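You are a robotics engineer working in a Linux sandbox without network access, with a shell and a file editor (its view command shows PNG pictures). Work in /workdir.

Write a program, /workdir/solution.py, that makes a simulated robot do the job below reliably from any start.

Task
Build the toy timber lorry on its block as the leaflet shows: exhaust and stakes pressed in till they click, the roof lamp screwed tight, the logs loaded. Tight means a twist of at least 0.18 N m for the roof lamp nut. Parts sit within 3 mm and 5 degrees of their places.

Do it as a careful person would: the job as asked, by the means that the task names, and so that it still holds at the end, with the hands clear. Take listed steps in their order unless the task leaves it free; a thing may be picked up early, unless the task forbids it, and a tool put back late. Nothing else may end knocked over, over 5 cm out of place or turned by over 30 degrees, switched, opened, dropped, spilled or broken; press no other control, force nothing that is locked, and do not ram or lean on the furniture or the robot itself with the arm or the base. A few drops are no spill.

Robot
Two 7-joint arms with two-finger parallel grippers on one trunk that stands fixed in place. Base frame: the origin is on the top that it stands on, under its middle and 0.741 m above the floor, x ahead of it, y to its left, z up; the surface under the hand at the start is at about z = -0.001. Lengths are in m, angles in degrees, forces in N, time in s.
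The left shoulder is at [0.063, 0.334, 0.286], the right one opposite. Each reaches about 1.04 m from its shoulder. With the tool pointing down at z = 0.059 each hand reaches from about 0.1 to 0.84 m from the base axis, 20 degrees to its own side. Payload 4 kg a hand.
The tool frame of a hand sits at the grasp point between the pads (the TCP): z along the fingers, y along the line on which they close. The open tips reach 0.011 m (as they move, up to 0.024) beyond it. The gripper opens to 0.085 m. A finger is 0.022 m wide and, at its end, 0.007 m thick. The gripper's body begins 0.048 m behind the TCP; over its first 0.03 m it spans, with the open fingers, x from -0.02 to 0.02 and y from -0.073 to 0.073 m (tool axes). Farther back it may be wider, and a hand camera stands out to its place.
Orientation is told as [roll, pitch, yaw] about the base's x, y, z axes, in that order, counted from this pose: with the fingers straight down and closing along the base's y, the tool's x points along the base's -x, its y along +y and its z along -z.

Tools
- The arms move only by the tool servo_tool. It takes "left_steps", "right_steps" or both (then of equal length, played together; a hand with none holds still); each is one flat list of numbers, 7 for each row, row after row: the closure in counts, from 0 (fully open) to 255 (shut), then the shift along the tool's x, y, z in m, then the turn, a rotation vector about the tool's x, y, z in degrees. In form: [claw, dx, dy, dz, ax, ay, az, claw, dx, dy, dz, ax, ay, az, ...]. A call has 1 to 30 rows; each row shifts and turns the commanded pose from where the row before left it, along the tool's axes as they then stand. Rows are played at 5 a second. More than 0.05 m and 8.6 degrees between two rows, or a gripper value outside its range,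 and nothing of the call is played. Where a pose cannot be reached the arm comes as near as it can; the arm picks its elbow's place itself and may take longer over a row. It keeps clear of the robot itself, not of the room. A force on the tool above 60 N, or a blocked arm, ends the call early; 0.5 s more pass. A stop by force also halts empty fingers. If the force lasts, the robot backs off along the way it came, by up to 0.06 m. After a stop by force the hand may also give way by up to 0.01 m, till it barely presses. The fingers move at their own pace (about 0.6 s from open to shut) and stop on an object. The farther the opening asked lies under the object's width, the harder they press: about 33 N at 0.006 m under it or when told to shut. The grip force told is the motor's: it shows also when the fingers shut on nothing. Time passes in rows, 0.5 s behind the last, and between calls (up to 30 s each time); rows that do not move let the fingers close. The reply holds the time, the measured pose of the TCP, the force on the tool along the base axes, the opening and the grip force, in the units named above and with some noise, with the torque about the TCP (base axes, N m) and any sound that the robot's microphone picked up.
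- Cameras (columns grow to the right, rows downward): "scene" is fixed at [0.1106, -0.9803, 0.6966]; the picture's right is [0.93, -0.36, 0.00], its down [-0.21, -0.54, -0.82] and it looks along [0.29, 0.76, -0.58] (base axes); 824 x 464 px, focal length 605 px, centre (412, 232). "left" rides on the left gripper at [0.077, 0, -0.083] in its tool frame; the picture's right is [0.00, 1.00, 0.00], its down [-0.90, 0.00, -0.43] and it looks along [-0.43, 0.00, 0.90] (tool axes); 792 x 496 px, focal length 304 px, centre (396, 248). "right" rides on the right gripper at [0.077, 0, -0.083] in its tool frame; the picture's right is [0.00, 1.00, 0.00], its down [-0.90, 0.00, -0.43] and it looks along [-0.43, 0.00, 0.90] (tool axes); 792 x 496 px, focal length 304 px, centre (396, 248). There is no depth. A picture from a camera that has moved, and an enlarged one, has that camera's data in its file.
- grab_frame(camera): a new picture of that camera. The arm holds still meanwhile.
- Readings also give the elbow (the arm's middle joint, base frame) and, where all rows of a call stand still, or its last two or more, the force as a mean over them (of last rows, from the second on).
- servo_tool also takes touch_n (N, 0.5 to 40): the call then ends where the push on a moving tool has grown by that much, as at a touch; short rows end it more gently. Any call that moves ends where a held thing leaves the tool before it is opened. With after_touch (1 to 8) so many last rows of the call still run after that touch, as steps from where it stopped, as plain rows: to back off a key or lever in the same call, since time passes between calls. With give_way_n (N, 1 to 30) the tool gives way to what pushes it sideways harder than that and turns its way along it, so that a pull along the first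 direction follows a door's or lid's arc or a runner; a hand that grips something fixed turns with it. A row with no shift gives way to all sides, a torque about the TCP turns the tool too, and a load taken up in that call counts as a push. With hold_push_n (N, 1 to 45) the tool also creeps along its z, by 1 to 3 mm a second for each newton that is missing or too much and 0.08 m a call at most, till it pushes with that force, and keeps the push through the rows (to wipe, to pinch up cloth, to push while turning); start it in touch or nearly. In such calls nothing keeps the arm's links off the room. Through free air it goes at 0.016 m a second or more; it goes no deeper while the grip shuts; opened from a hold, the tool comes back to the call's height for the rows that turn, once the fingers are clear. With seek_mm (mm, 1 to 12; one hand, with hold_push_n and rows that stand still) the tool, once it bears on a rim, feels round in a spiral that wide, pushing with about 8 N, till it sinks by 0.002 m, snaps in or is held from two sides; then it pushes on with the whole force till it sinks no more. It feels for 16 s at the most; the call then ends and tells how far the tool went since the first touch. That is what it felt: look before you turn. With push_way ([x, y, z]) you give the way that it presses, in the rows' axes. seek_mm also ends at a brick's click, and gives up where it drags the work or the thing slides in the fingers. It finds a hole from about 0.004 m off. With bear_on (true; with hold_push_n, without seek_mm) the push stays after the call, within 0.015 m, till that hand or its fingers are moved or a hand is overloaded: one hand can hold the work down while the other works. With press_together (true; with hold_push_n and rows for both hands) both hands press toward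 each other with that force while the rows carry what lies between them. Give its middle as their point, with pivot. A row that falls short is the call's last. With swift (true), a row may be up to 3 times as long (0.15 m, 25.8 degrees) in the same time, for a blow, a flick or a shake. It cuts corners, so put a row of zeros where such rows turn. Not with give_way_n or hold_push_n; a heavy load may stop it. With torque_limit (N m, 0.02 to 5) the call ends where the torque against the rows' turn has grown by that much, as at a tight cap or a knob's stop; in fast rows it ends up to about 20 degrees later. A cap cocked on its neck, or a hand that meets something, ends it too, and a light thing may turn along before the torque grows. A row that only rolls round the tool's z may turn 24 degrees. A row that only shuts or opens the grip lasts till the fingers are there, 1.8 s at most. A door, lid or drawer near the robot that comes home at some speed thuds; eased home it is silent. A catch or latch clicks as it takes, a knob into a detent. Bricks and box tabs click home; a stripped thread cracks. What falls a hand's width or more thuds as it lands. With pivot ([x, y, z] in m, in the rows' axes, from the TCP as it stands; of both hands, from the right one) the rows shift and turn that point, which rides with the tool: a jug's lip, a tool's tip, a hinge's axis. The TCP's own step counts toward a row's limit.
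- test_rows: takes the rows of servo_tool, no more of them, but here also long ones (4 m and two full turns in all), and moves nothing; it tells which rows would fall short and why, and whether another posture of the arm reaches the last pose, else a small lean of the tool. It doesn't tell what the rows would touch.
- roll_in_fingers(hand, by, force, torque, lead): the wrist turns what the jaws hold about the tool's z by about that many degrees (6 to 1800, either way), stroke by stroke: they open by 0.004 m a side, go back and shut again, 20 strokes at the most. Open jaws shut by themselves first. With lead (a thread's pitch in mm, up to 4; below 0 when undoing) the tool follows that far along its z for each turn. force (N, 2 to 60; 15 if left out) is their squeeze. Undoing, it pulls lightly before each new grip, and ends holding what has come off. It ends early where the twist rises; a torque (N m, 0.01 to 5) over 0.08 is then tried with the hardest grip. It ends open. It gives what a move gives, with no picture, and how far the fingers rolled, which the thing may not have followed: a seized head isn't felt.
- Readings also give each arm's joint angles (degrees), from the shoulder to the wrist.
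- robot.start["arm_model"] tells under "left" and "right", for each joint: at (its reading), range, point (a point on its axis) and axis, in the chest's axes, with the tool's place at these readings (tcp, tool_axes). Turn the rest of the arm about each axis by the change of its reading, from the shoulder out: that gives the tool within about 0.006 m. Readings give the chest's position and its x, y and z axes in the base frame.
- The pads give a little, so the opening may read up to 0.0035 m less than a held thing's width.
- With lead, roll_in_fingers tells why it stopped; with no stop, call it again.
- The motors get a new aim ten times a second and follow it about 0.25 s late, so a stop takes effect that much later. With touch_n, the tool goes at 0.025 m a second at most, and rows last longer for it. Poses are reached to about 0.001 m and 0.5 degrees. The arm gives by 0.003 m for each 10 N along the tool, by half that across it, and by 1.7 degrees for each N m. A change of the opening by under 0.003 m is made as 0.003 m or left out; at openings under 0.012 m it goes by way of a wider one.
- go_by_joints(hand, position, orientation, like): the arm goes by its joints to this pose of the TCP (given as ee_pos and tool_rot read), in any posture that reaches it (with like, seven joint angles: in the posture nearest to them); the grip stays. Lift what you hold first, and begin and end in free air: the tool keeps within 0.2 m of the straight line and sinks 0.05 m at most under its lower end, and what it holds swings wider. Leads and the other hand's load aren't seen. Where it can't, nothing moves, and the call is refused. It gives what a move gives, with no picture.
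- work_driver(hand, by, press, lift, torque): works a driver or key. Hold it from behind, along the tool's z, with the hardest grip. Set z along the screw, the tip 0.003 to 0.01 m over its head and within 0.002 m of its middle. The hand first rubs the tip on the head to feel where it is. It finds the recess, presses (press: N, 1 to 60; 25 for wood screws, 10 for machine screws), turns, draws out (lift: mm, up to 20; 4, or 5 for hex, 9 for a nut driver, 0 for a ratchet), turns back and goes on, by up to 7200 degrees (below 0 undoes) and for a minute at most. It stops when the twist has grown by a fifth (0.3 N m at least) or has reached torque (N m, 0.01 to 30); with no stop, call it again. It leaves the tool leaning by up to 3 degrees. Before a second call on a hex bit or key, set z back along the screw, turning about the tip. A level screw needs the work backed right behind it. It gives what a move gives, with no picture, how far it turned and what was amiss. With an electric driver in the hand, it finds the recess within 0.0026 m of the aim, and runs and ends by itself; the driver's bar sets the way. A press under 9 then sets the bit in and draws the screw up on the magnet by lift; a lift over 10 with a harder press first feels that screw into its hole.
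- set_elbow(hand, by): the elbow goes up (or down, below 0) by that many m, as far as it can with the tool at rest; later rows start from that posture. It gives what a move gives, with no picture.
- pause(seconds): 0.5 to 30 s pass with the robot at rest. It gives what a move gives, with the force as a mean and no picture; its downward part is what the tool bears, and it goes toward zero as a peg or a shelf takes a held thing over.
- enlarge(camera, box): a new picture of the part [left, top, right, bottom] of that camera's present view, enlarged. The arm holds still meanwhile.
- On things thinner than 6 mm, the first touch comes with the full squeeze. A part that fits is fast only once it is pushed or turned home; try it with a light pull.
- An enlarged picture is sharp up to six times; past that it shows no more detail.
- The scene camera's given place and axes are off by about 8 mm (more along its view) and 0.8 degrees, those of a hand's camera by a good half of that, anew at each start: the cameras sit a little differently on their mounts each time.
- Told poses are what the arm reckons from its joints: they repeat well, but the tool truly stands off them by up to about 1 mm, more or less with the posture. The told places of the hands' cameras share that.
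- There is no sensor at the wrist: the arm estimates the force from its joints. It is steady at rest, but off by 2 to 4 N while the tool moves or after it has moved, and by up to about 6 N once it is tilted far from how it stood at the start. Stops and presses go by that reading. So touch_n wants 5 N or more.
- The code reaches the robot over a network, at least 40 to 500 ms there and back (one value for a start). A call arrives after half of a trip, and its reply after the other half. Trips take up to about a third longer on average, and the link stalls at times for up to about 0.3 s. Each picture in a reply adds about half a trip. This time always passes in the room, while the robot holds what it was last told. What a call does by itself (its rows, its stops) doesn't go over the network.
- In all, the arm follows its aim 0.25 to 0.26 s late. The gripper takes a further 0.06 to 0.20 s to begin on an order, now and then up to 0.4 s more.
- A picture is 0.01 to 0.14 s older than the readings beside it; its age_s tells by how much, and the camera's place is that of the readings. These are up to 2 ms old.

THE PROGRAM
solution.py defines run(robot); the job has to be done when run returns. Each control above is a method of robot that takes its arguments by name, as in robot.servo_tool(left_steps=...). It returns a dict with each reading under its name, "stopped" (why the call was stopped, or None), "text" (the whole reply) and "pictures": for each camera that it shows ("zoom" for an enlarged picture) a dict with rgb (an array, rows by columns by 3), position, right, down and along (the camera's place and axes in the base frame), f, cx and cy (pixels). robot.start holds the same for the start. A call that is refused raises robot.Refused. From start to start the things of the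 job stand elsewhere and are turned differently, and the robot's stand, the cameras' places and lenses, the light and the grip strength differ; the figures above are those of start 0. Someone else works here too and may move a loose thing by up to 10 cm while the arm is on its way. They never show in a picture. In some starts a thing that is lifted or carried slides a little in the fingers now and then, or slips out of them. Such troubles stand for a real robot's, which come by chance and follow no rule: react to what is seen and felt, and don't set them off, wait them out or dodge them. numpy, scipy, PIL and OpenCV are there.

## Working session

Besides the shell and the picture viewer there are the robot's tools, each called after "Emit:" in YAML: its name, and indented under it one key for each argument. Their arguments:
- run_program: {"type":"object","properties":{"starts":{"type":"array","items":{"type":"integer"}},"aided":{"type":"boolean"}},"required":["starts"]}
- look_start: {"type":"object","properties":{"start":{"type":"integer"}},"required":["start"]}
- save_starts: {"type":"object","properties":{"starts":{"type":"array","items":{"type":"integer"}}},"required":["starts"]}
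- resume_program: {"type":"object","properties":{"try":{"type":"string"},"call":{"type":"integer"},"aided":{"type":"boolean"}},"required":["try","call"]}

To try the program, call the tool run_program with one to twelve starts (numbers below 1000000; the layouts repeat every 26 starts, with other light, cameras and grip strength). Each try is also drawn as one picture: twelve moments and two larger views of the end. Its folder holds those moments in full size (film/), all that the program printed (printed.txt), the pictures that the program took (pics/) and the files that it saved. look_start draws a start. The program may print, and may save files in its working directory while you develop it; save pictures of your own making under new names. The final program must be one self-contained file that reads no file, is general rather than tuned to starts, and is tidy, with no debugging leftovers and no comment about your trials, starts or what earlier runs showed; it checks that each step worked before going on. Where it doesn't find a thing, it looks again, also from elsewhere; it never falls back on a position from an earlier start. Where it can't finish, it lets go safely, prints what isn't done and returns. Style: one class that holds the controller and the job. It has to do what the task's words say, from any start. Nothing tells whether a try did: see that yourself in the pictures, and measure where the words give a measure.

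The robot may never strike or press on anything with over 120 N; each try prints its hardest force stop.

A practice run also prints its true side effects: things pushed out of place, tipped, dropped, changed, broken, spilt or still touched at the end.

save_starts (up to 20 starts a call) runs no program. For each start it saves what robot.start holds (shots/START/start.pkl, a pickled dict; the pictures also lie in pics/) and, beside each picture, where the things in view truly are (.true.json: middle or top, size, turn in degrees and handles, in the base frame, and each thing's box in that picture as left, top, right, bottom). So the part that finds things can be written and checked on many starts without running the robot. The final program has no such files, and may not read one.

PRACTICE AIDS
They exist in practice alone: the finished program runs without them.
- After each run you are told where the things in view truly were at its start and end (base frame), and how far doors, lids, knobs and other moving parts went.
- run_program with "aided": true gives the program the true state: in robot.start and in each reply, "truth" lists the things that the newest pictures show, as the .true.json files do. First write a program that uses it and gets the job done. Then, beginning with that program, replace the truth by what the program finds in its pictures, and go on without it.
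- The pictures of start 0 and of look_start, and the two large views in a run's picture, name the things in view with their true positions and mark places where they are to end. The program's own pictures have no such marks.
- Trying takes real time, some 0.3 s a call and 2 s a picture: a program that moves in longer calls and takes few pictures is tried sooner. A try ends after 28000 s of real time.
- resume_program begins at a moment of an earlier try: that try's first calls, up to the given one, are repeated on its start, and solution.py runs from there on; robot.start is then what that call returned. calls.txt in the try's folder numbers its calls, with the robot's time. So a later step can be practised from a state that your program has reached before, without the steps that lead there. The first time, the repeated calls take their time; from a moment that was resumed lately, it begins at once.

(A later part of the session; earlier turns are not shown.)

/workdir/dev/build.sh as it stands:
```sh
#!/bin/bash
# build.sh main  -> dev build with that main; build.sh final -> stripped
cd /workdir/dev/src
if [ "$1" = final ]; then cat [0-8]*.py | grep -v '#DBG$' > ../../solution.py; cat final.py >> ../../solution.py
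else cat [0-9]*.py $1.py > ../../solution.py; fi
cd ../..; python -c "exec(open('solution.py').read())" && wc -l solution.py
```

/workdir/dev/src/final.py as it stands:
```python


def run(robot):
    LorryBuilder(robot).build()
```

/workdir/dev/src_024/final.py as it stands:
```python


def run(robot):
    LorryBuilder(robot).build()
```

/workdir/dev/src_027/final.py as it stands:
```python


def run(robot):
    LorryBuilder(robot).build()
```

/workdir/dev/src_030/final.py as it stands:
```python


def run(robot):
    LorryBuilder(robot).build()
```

```bash
cd /workdir; cp -r dev/src dev/src_033; dev/build.sh final; sed -n 1,520p solution.py
```

```text
2144 solution.py
"""Builds the toy timber lorry on its block."""

from functools import lru_cache
from types import SimpleNamespace

import cv2
import numpy as np
from scipy.spatial.distance import cdist
from scipy.spatial.transform import Rotation

MM = 0.001
X, Y, Z = np.eye(3)


# ---------------------------------------------------------------- poses

def turn(axis, degrees):
    """The pose that turns about a unit axis."""
    return pose_of(Rotation.from_rotvec(np.radians(degrees) * np.asarray(axis, float)).as_matrix())


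def shift(x=0.0, y=0.0, z=0.0):
    return pose_of(None, (x, y, z))


def pose_of(rotation=None, place=(0, 0, 0)):
    pose = np.eye(4)
    if rotation is not None:
        pose[:3, :3] = rotation
    pose[:3, 3] = place
    return pose


def inverse(pose):
    return pose_of(pose[:3, :3].T, -pose[:3, :3].T @ pose[:3, 3])


def apply(pose, points):
    return np.asarray(points, float) @ pose[:3, :3].T + pose[:3, 3]


def raised(pose, by):
    return shift(z=by) @ pose


def unit(v):
    return v / np.maximum(np.linalg.norm(v, axis=-1, keepdims=True), 1e-12)


def rotvec(rotation):
    return Rotation.from_matrix(rotation[:3, :3]).as_rotvec()


def heading(pose, axis=0):
    """Which way one of a pose's axes points, as seen from above."""
    return np.degrees(np.arctan2(pose[1, axis], pose[0, axis]))


def nudged(pose, step):
    """The pose shifted by step[:3] and turned about its own origin by step[3:], in outer axes."""
    return pose_of((Rotation.from_rotvec(step[3:]) * Rotation.from_matrix(pose[:3, :3])).as_matrix(), pose[:3, 3] + step[:3])


def difference(pose, start):
    """The step that nudges start into pose."""
    return np.r_[pose[:3, 3] - start[:3, 3], rotvec(pose[:3, :3] @ start[:3, :3].T)]


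def offset(pose, start):
    """How far apart two poses are: metres and degrees."""
    step = difference(pose, start)
    return np.linalg.norm(step[:3]), np.degrees(np.linalg.norm(step[3:]))


def grid(*ticks):
    """All combinations of the ticks, one to a row."""
    return np.stack(np.meshgrid(*ticks, indexing="ij"), axis=-1).reshape(-1, len(ticks))


# ---------------------------------------------------------------- shapes (drawn in mm, kept in m)

def box(x, y, z, paint, edges=True):
    """A box between the given bounds; a single number stands for a width about zero."""
    bounds = np.array([(-b / 2, b / 2) if np.isscalar(b) else b for b in (x, y, z)], float)
    return dict(kind="box", low=bounds.min(axis=1) * MM, high=bounds.max(axis=1) * MM, paint=paint, edges=edges)


def lathe(profile, paint, at=(0, 0, 0), axis=2, rims=None):
    """A turned body; the profile lists (height, radius), and rims names the corners that show as edges."""
    rims = range(len(profile)) if rims is None else rims
    return dict(kind="lathe", profile=np.array(profile, float) * MM, at=np.array(at, float) * MM, axis=axis,
                paint=paint, rims=list(rims))


def spot(at, radius, axis=2, paint="hole"):
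    """A round mark on a face, such as the mouth of a hole."""
    return lathe([(-0.02, radius), (0.02, radius)], paint, at, axis, rims=[1])


def line(start, end):
    """A straight mark on a face."""
    return dict(kind="line", ends=np.array([start, end], float) * MM)


def axes_about(axis):
    return np.roll(np.eye(3), -axis - 1, axis=0)


def corners(low, high):
    return grid(*zip(low, high))


def make_shape(items, spacing=2.5 * MM, **facts):
    """Compiles boxes and turned bodies into solids for rays and distances, and into samples of their edges."""
    solids, edge, along, bulges = [], [], [], []
    for item in items:
        if item["kind"] == "box":
            solids.append((item["low"], item["high"], np.zeros(3), 1.0, item["paint"]))
            continue
        if item["kind"] == "line":
            start, end = item["ends"]
            count = round(np.linalg.norm(end - start) / spacing)
            edge.append(start + (end - start) * (np.arange(count)[:, None] + 0.5) / count)
            along.append(np.tile(unit(end - start), (count, 1)))
            continue
        u, v, w = axes_about(item["axis"])
        for (h0, r0), (h1, r1) in zip(item["profile"], item["profile"][1:]):
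            if h0 == h1:
                continue
            r = min(r0, r1)
            solids.append((item["at"] + w * min(h0, h1) - (u + v) * r, item["at"] + w * max(h0, h1) + (u + v) * r,
                           u + v, r, item["paint"]))
            count = round(np.hypot(h1 - h0, r1 - r0) / spacing * 1.5 + 0.2)
            for t in (np.arange(count) + 0.5) / max(count, 1):
                bulges.append(np.r_[item["at"] + w * (h0 + t * (h1 - h0)), u, v, w, r0 + t * (r1 - r0),
                                    (r1 - r0) / (h1 - h0)])
        for h, r in item["profile"][item["rims"]]:
            count = max(14, round(2 * np.pi * r / spacing))
            a = np.arange(count)[:, None] * 2 * np.pi / count
            edge.append(item["at"] + w * h + r * (np.cos(a) * u + np.sin(a) * v))
            along.append(np.cos(a) * v - np.sin(a) * u)
    low, high, radial, radius, paint = map(np.array, zip(*solids))
    shape = SimpleNamespace(middle=(low + high) / 2, half=(high - low) / 2, radial=radial, radius=radius, paint=paint,
                            bulges=np.reshape(bulges, (-1, 14)), **facts)
    for item in items:
        if item["kind"] == "box" and item["edges"]:
            for axis in range(3):
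                u, v, w = axes_about(axis)
                half, middle = (item["high"] - item["low"]) / 2, (item["high"] + item["low"]) / 2
                count = round(2 * half[axis] / spacing)
                row = middle + w * half * ((np.arange(count)[:, None] + 0.5) / max(count, 1) * 2 - 1)
                for corner in (u + v, u - v, v - u, -u - v):
                    points = row + corner * half
                    filled = sum(distance(shape, points + 0.1 * MM * side) < 0 for side in (u + v, u - v, v - u, -u - v))
                    edge.append(points[filled % 2 == 1])
                    along.append(np.tile(w, (len(edge[-1]), 1)))
    shape.edge = np.vstack(edge) if edge else np.zeros((0, 3))
    shape.along = np.vstack(along) if edge else np.zeros((0, 3))
    return with_bounds(shape)


def with_bounds(shape):
    shape.low, shape.high = (shape.middle - shape.half).min(axis=0), (shape.middle + shape.half).max(axis=0)
    shape.box, shape.centre = corners(shape.low, shape.high), (shape.low + shape.high) / 2
    shape.size = np.linalg.norm(shape.high - shape.low) / 2
    shape.heart = np.average(shape.middle, axis=0, weights=shape.half.prod(axis=1))
    return shape


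def distance(shape, points):
    """Signed distance from points, in the shape's own axes, to the shape."""
    apart = np.abs(points[:, None] - shape.middle)
    flat = np.where(shape.radial > 0, -1.0, apart - shape.half)
    ring = np.sqrt((apart ** 2 * shape.radial).sum(axis=2)) - shape.radius
    outside = np.sqrt((np.maximum(flat, 0) ** 2).sum(axis=2) + np.maximum(ring, 0) ** 2)
    return (outside + np.minimum(np.maximum(flat.max(axis=2), ring), 0)).min(axis=1)


def clearance(points, radii, bodies, far=0.03):
    """The least gap between balls and (shape, pose) bodies; gaps beyond far all count as far."""
    least = far
    for shape, pose in bodies:
        own = apply(inverse(pose), points)
        close = np.maximum(shape.low - own, own - shape.high).max(axis=1) - radii < least
        if close.any():
            least = min(least, (distance(shape, own[close]) - radii[close]).min())
    return least


def cast(shape, eye, rays, grow=0.0):
    """Where rays from the eye first meet the shape, as multiples of their length, and in which solid."""
    apart = eye - shape.middle
    half = np.maximum(shape.half + grow, 0)
    scale = 1 / np.where(np.abs(rays) < 1e-9, 1e-9, rays)[:, None]
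    mid, wide = -apart * scale, half * np.abs(scale)
    near, far = (mid - wide).max(axis=2), (mid + wide).min(axis=2)
    a = rays ** 2 @ shape.radial.T + 1e-12
    b = rays @ (shape.radial * apart).T
    root = b * b - a * ((shape.radial * apart ** 2).sum(axis=1) - (shape.radius + grow) ** 2)
    wide = np.sqrt(np.maximum(root, 0))
    near, far = np.maximum(near, (-b - wide) / a), np.minimum(far, (wide - b) / a)
    near[(near >= far) | (far < 0)] = np.inf
    return near.min(axis=1), near.argmin(axis=1)


def top_of(bodies, spots):
    """The height of the highest body over each spot."""
    eye, top = 100 * Z, np.full(len(spots), -np.inf)
    for shape, pose in bodies:
        box = apply(pose, shape.box)[:, :2]
        near = np.flatnonzero(((spots[:, :2] >= box.min(axis=0)) & (spots[:, :2] <= box.max(axis=0))).all(axis=1))
        rays = spots[near] * (1, 1, 0) - eye
        top[near] = np.maximum(top[near], eye[2] * (1 - cast(shape, apply(inverse(pose), eye), rays @ pose[:3, :3])[0]))
    return top


def evenly(count, most):
    return np.linspace(0, count - 1, min(most, count)).astype(int)


def outline(shape, eye, most=2000):
    """The edge samples that an eye, given in the shape's own axes, can see, with their directions."""
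    centre, u, v, w, radius, slope = np.split(shape.bulges, [3, 6, 9, 12, 13], axis=1)
    eu, ev, ew = (((eye - centre) * axis).sum(axis=1, keepdims=True) for axis in (u, v, w))
    cosine = (radius + slope * ew) / np.maximum(np.hypot(eu, ev), 1e-9)
    grazed = np.abs(cosine[:, 0]) < 0.98
    points, along = [shape.edge], [shape.along]
    for side in (-1, 1):
        a = np.arctan2(ev, eu) + side * np.arccos(np.clip(cosine, -1, 1))
        out = np.cos(a) * u + np.sin(a) * v
        point = centre + radius * out
        points.append(point[grazed])
        along.append(unit(np.cross(out - slope * w, point - eye))[grazed])
    points, along = np.vstack(points), np.vstack(along)
    points, along = points[evenly(len(points), most)], along[evenly(len(points), most)]
    seen = cast(shape, eye, points - eye, -0.1 * MM)[0] > 1
    return points[seen], along[seen]


# ---------------------------------------------------------------- the kit (x to the cab, z up, origin under the middle)

def peg(x, foot, height, paint, radius=3.9, chamfer=1.5):
    profile = [(foot, radius), (foot + height - chamfer, radius), (foot + height, radius - chamfer)]
    return lathe(profile, paint, (x, 0, 0), rims=[0, 2])


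def wheel(side):
    tyre = [(31.2, 21), (32.9, 23), (42.8, 23), (44.5, 21)]
    return [lathe([(side * h, r) for h, r in profile], paint, axis=1, rims=rims) for profile, paint, rims in
            (([(21, 6.5), (31.2, 6.5)], "wood", [0, 1]), (tyre, "tyre", [0, 3]), ([(44.5, 7.2), (45.7, 7)], "wood", [1]))]


STAKE_HOLES = [(-20, -23), (-20, 23), (-94, -23), (-94, 23)]
DECK_HOLES = [(50, 0, 4.3), (-56, 0, 4.15), (9, -19, 4.45)] + [(x, y, 3.4) for x, y in STAKE_HOLES]

SHAPES = {
    "block": make_shape([box(249.8, 109.4, (0, 14), "grey"), box(220, 37.4, (14, 30), "grey"),
                         peg(100, 30, 9, "steel"), peg(-5, 30, 9, "steel")]),
    "underframe": make_shape([box(224, 40, (0, 11), "wood")]
                             + [box(x, 40, (11, 22), "wood") for x in ((-112, -86.4), (-77.6, -34.4), (-25.6, 67.6), (76.4, 112))]
                             + [peg(-56, 22, 10, "wood"), peg(50, 22, 77, "steel", 4, 1),
                                spot((100, 0, 0), 4.2), spot((-5, 0, 0), 4.2)]),
    "wheel set": make_shape([lathe([(-21, 4), (21, 4)], "cream", axis=1, rims=[])] + wheel(1) + wheel(-1)),
    "deck": make_shape([box(240, 58, (0, 12), "cream")] + [peg(x, 12, 9, "wood") for x in (106, 86, 30)]
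                       + [spot((x, y, z), r) for x, y, r in DECK_HOLES for z in (0, 12)]),
    "exhaust": make_shape([lathe([(0, 3), (1.2, 4.2), (10, 4.2), (10, 6), (18.8, 6), (18.8, 7), (54, 7), (56, 4.5), (76, 4.5)],
                                 "black", rims=[0, 3, 5, 6, 8])]),
    "bonnet": make_shape([box(43.9, 43.9, (0, 27.8), "red"), box((21.9, 22.9), 26, (4.5, 23), "steel")]
                         + [lathe([(21.9, 3.5), (23.5, 3.2)], "yellow", (0, y, 16.5), 0, [0]) for y in (-17.6, 17.6)]
                         + [spot((x, 0, 0), 4.2) for x in (-10, 10)]),
    "cab": make_shape([box((-26.5, 25.4), 56, (0, 46), "red"), box(53.3, 57.2, (46, 54), "cream"),
                       box((-6.5, 19.7), 56.4, (25.6, 43), "glass"), box((24.4, 25.7), 46, (30.4, 43), "glass"),
                       spot((4.5, 0, 54), 4.35), spot((4.5, 0, 0), 4.35), spot((-15.5, 0, 0), 4.2)]),
    "nut": make_shape([lathe([(0, 15), (13.6, 15), (20.5, 13.5), (23, 8), (24, 2)], "orange", rims=[0]),
                       spot((0, 0, 0), 4.3)]),
    "stake": make_shape([lathe([(0, 2.2), (1, 3.2), (10, 3.2), (10, 6), (48, 6), (50, 4.5)], "yellow", rims=[0, 3, 5])]),
    "log": make_shape([lathe([(-55, 7.2), (-54.3, 8.1), (54.3, 8.1), (55, 7.2)], "bark", axis=0, rims=[0, 3])]),
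}

COUNTS = {"block": 1, "deck": 1, "underframe": 1, "bonnet": 1, "cab": 1, "wheel set": 3, "log": 3, "nut": 1, "stake": 4, "exhaust": 1}
SPINS = {"wheel set": Y, "log": X, "exhaust": Z, "nut": Z, "stake": Z}
FACES = [np.eye(4), turn(X, 180), turn(X, 90), turn(X, -90), turn(Y, 90), turn(Y, -90)]
RESTS = {"block": [0], "deck": [0, 1, 2, 3], "underframe": [0, 2, 3], "cab": range(6), "bonnet": range(6), "wheel set": [0, 2],
         "log": [0], "nut": [0, 1, 4], "stake": [0, 4], "exhaust": [0, 4]}

# Brightness, redness and yellowness beside the board's green (in natural logarithms), and how much they vary.
PAINTS = {"grey": ((0.2, 0.17, 0.03), (0.3, 0.04, 0.04)), "red": ((-0.15, 0.8, 0.5), (0.5, 0.2, 0.28)),
          "cream": ((0.72, 0.13, 0.0), (0.2, 0.05, 0.1)), "black": ((-0.8, 0.14, 0.01), (0.45, 0.05, 0.06)),
          "bark": ((0.12, 0.34, 0.25), (0.22, 0.04, 0.09)), "orange": ((0.22, 0.48, 0.85), (0.25, 0.18, 0.3)),
          "yellow": ((0.05, 0.28, 1.05), (0.35, 0.1, 0.5)), "wood": ((0.3, 0.39, 0.42), (0.2, 0.05, 0.1)),
          "tyre": ((-0.3, 0.43, 0.35), (0.25, 0.05, 0.13))}
HUES = np.array([[1 / 3, 1, 0.5], [1 / 3, -1, 0.5], [1 / 3, 0, -1]])


def finger_reach(width):
    """How far the fingertips stand beyond the TCP at this opening."""
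    return np.sqrt((57.15 * MM) ** 2 - (width / 2 - 5.1 * MM) ** 2) - 32.1 * MM


def pads_shape(width):
    """The edges of the two finger pads as the hand's camera sees them."""
    gap, tip = width / 2 / MM, finger_reach(width) / MM
    root, items = tip - 37.4, []
    for side in (-1, 1):
        lines = [((10.94, y, root), (10.94, y, tip - 4)) for y in (0, 1.55, 6.6)]
        lines += [((9.94, 0.5, tip - 1), (9.94, 6, tip - 1)), ((10.94, 1.8, root), (10.94, 6.2, root)),
                  ((-7, 0, tip), (7, 0, tip)), ((-10.94, 0, root + 3), (-10.94, 0, tip - 4))]
        items.append(box(21, (side * (gap + 0.3), side * (gap + 6)), (root + 0.3, tip - 1.5), "black", False))
        items += [line(*[(x, side * (gap + y), z) for x, y, z in ends]) for ends in lines]
    return make_shape(items, 0.6 * MM)


def hand_boxes(width):
    """The gripper with its camera, as boxes in the tool's axes (mm), each with the spacing of its test points."""
    gap, tip = width / 2 / MM, finger_reach(width) / MM
    boxes = [((38, 100), (-15, 15), (-125, -80), 12), ((-56, -30), (-17, 17), (-125, -82), 12),
             ((-46, 78), (-46, 46), (-215, -134), 24), ((-38, 38), (-40, 40), (-134, -98), 16),
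             ((-20, 20), (-56 - 0.45 * gap, 56 + 0.45 * gap), (-98, -48), 10)]
    for side in (-1, 1):
        boxes += [((-11, 11), (side * gap, side * (gap + 6.6)), (tip - 38, tip), 4),
                  ((-7.5, 7.5), (side * (gap + 9), side * (gap + 13)), (tip - 38, tip - 6), 4),
                  ((-17, 17), (side * gap, side * (gap + 36)), (-56, tip - 38), 8)]
    return boxes


@lru_cache
def hand_model(millimetres):
    """The gripper at an opening: the shape that its camera sees, and test points on its skin with the radius that each stands for."""
    boxes = hand_boxes(millimetres * MM)
    points, radii = [], []
    for *bounds, spacing in boxes:
        radius = 0.3 * (spacing - 4)
        ticks = [np.linspace(min(b) + radius, max(b) - radius, round(np.ptp(b) / spacing) + 1) for b in bounds]
        skin = np.ones([len(t) for t in ticks], bool)
        skin[1:-1, 1:-1, 1:-1] = False
        points.append(np.stack(np.meshgrid(*ticks, indexing="ij"), axis=-1)[skin])
        radii.append(np.full(skin.sum(), radius))
    return make_shape([box(*b[:3], "black", False) for b in boxes[4:]], points=np.vstack(points) * MM,
                      radii=np.concatenate(radii) * MM)


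# ---------------------------------------------------------------- the surroundings (the board's origin is on its top)

BOARD_SIZE = np.array([0.835, 0.324])
BOARD_THICKNESS = 10 * MM
BOARD = make_shape([box(*BOARD_SIZE / MM, (-10, 0), "mat"), box(*BOARD_SIZE / MM + 4.6, (-10, -0.3), "wood", False),
                    box((175.5, 327.5), (-105, -85), (0, 12), "black"), box((-311.5, -289.5), (110.5, 132.5), (0, 12), "black")]
                   + [box((x - 2.3, x + 2.3), (-141.5, -49.5), (0, 2.5), "black") for x in (-365, -329, -286.5, -250.5, -208, -172)]
                   + [box((x - 4, x + 4), (y - 2, y + 2), (0, 2.5), "black", False)
                      for x in (210, 290) for y in (100, 81, 45, 26, -10.5, -29.5)], 6 * MM)
TABLE = make_shape([box(4000, 4000, (-100, 0), "table", False)])
LEAFLET = make_shape([box(420, (0, 303), (-2, 0), "paper")], 6 * MM)
MAST = np.array([-0.01, 0.0])
STAND = make_shape([lathe([(-20, 56), (90, 56), (90, 35), (900, 35)], "black", (*MAST / MM, 0), rims=[]),
                    box((-70, 75), 54, (88, 109), "black", False)]
                   + [lathe([(-20, 48), (340, 48)], "grey", (62, y, 0), rims=[]) for y in (-333, 333)]
                   + [box((9, 115), (y - 53, y + 53), (-20, 3), "grey", False) for y in (-333, 333)], 1)


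# ---------------------------------------------------------------- fitting shapes to pictures

def camera_of(picture):
    return pose_of(Rotation.from_matrix(np.c_[picture["right"], picture["down"], picture["along"]]).as_matrix(),
                   picture["position"])


def make_view(picture, camera, covers=()):
    """A picture with its camera's pose, its gradients and the (shape, pose) pairs that cover part of it."""
    rgb = np.asarray(picture["rgb"], np.float32)
    soft = cv2.GaussianBlur(rgb, (0, 0), 0.8)
    level = cv2.GaussianBlur(rgb, (0, 0), 2.5).mean(axis=2) + 40
    slopes = [cv2.Sobel(soft, cv2.CV_32F, dx, 1 - dx, scale=1 / 8) for dx in (1, 0)]
    grain = 1.5 * np.median(np.linalg.norm(slopes[0][::3, ::3], axis=2) / level[::3, ::3])
    return SimpleNamespace(rgb=soft, slopes=slopes, level=level, grain=max(grain, 0.003), camera=camera,
                           f=float(picture["f"]), middle=np.array([picture["cx"], picture["cy"]], float) - 0.5,
                           limit=np.array(rgb.shape[1::-1]) - 1, covers=list(covers), gaps=None)


def project(view, points):
    """Pixels and depths of points."""
    local = (points - view.camera[:3, 3]) @ view.camera[:3, :3]
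    depth = np.maximum(local[..., 2], 1e-4)
    return local[..., :2] / depth[..., None] * view.f + view.middle, depth


def rays_through(view, pixels):
    flat = (np.asarray(pixels, float) - view.middle) / view.f
    return np.concatenate([flat, np.ones_like(flat[..., :1])], axis=-1) @ view.camera[:3, :3].T


def on_level(view, pixels, height):
    """The points at a given height that the pixels show."""
    rays = rays_through(view, pixels)
    return view.camera[:3, 3] + rays * ((height - view.camera[2, 3]) / np.minimum(rays[..., 2:], -1e-3))


def sample(image, pixels):
    pixels = pixels.astype(np.float32)
    return cv2.remap(image, pixels[..., 0], pixels[..., 1], cv2.INTER_LINEAR, borderMode=cv2.BORDER_CONSTANT)


def colours_at(view, points):
    column, row = np.clip(np.round(project(view, points)[0]), 0, view.limit).astype(int).T
    return view.rgb[row, column].swapaxes(0, -2)


def in_sight(view, points, others=()):
    """Which points lie in the picture and behind nothing that is known."""
    pixels, depth = project(view, points)
    seen = (depth > 0.02) & (pixels > 2).all(axis=1) & (pixels < view.limit - 2).all(axis=1)
    eye = view.camera[:3, 3]
    for shape, pose in view.covers + list(others):
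        index = np.flatnonzero(seen)
        rays = points[index] - eye
        centre = apply(pose, shape.centre) - eye
        close = np.linalg.norm(np.cross(unit(rays), centre), axis=1) < shape.size
        if close.any():
            hit = cast(shape, apply(inverse(pose), eye), rays[close] @ pose[:3, :3], -0.1 * MM)[0]
            seen[index[close][hit < 1]] = False
    return seen


def edge_samples(view, shape, pose, others=(), most=500):
    """The visible edge samples of a shape: own points, pixels, normals in the picture and metres per pixel."""
    own, along = outline(shape, apply(inverse(pose), view.camera[:3, 3]), 4 * most)
    keep = np.flatnonzero(in_sight(view, apply(pose, own), others))
    keep = keep[evenly(len(keep), most)]
    own, along = own[keep], along[keep]
    pixels, depth = project(view, apply(pose, own))
    tangent = project(view, apply(pose, own + along * 0.1 * MM))[0] - pixels
    keep = np.linalg.norm(tangent, axis=1) * depth / view.f > 0.025 * MM
    return own[keep], pixels[keep], unit(tangent[keep])[:, ::-1] * (1, -1), depth[keep] / view.f


def edges_across(view, pixels, normals, span):
    """The picture's edges along each normal: their offsets in pixels and their strengths from 0 to 1."""
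    steps = np.arange(-span - 1, span + 2)
    tangents = normals[:, ::-1] * (1, -1)
    grid = pixels[:, None] + steps[:, None] * normals[:, None]
    gx, gy = (sum(sample(slope, grid + side * tangents[:, None]) for side in (-2, 0, 2)) / 3 for slope in view.slopes)
    nx, ny = normals.T[:, :, None, None].astype(np.float32)
    across, aside = np.linalg.norm(gx * nx + gy * ny, axis=2), np.linalg.norm(gx * ny - gy * nx, axis=2)
    before, here, after = across[:, :-2], across[:, 1:-1], across[:, 2:]
    contrast = np.maximum(across - 1.5 * aside, 0)[:, 1:-1] / (sample(view.level, grid)[:, 1:-1] + 1e-3)
    contrast = np.maximum(contrast - view.grain, 0)
    strength = contrast / (contrast + 0.02) * ((here > before) & (here >= after))
    places = steps[1:-1] + np.clip((after - before) / (2 * (2 * here - before - after) + 1e-6), -0.5, 0.5)
    best = np.argsort(-strength, axis=1)[:, :5]
    return np.take_along_axis(places, best, axis=1), np.take_along_axis(strength, best, axis=1)


def pull_of_edges(view, found, pose, blur):
    """How the picture's edges pull on the samples: points, directions, distances, weights and agreement."""
    own, pixels, normals, scale, offsets, strengths = found
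    points = apply(pose, own)
    now, depth = project(view, points)
    gaps = (offsets - ((now - pixels) * normals).sum(axis=1, keepdims=True)) * scale[:, None]
    width = np.maximum(blur, 0.8 * scale)
    votes = strengths * np.exp(-0.5 * (gaps / width[:, None]) ** 2)
    total = votes.sum(axis=1)
    gap = (votes ** 2 * gaps).sum(axis=1) / ((votes ** 2).sum(axis=1) + 1e-12)
    way = np.c_[normals, -(normals * (now - view.middle)).sum(axis=1) / view.f] @ view.camera[:3, :3].T
    return points, way, gap, total / (total + 0.3) / width ** 2, votes.max(axis=1)


def gather_edges(view, shape, pose, reach, others=()):
    own, pixels, normals, scale = edge_samples(view, shape, pose, others)
    if len(own) < 4:
        return None
    span = int(np.clip(reach / np.median(scale), 3, 70))
    return (own, pixels, normals, scale) + edges_across(view, pixels, normals, span)


def fit(shape, pose, views, spread, others=(), reach=4 * MM, axes=None):
    """Fits a shape's pose to the edges in the views; tells what share of its edges agree, and how many more than half.

    spread is how far the pose may change: three shifts (m) and three turns (degrees) in the given axes.
    A log is also tried slid along itself, since only its ends tell where it lies that way.
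    """
    slides = range(-12, 13, 3) if shape is SHAPES["log"] else (0,)
    fits = {slide: fit_from(shape, pose @ shift(slide * MM), views, spread, others, reach, axes) for slide in slides}
    return fits[max(slides, key=lambda slide: fits[slide].support - 0.4 * max(abs(slide) - 3, 0))]


def fit_from(shape, anchor, views, spread, others, reach, axes):
    pose = anchor
    basis = np.kron(np.eye(2), np.eye(3) if axes is None else axes[:3, :3])
    prior = basis @ np.diag(np.r_[spread[:3], np.radians(spread[3:])] ** -2.0) @ basis.T
    size = 6 + 3 * len(views)
    slack = np.zeros((len(views), 3))
    slack_prior = np.repeat([(0.5 * MM) ** -2] * (len(views) - 1) + [(0.05 * MM) ** -2], 3)
    agreement = [np.zeros(1)]
    while reach > 0.45 * MM:
        found = [gather_edges(view, shape, shift(*s) @ pose, reach, others) for view, s in zip(views, slack)]
        for blur in reach * np.array([0.5, 0.4, 0.3, 0.25]):
            matrix, vector, agreement = np.zeros((size, size)), np.zeros(size), [np.zeros(1)]
            matrix[:6, :6], vector[:6] = prior, -prior @ difference(pose, anchor)
            matrix[6:, 6:], vector[6:] = np.diag(slack_prior), -slack_prior * slack.ravel()
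            for i, view in enumerate(views):
                if found[i] is not None:
                    points, way, gap, weight, votes = pull_of_edges(view, found[i], shift(*slack[i]) @ pose, blur)
                    rows = np.zeros((len(gap), size))
                    rows[:, :3] = rows[:, 6 + 3 * i:9 + 3 * i] = way
                    rows[:, 3:6] = np.cross(points - pose[:3, 3], way)
                    matrix += rows.T @ (rows * weight[:, None])
                    vector += rows.T @ (weight * gap)
                    agreement.append(pull_of_edges(view, found[i], shift(*slack[i]) @ pose, 0.3 * MM)[4])
            step = np.linalg.solve(matrix, vector)
            pose, slack = nudged(pose, step[:6]), slack + step[6:].reshape(-1, 3)
        reach /= 2
    agreement = np.minimum(2 * np.concatenate(agreement), 1)
    return SimpleNamespace(pose=pose, share=agreement.sum() / max(len(agreement), 20), support=(agreement - 0.5).sum())


def edge_gaps(view):
    """For each of eight directions of the normal, every pixel's distance to the nearest edge of that direction."""
    if view.gaps is None:
        gx, gy = view.slopes
        xx, xy, yy = (cv2.GaussianBlur((a * b).sum(axis=2), (0, 0), 0.7) for a, b in ((gx, gx), (gx, gy), (gy, gy)))
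        way = np.arctan2(2 * xy, xx - yy) / 2
```

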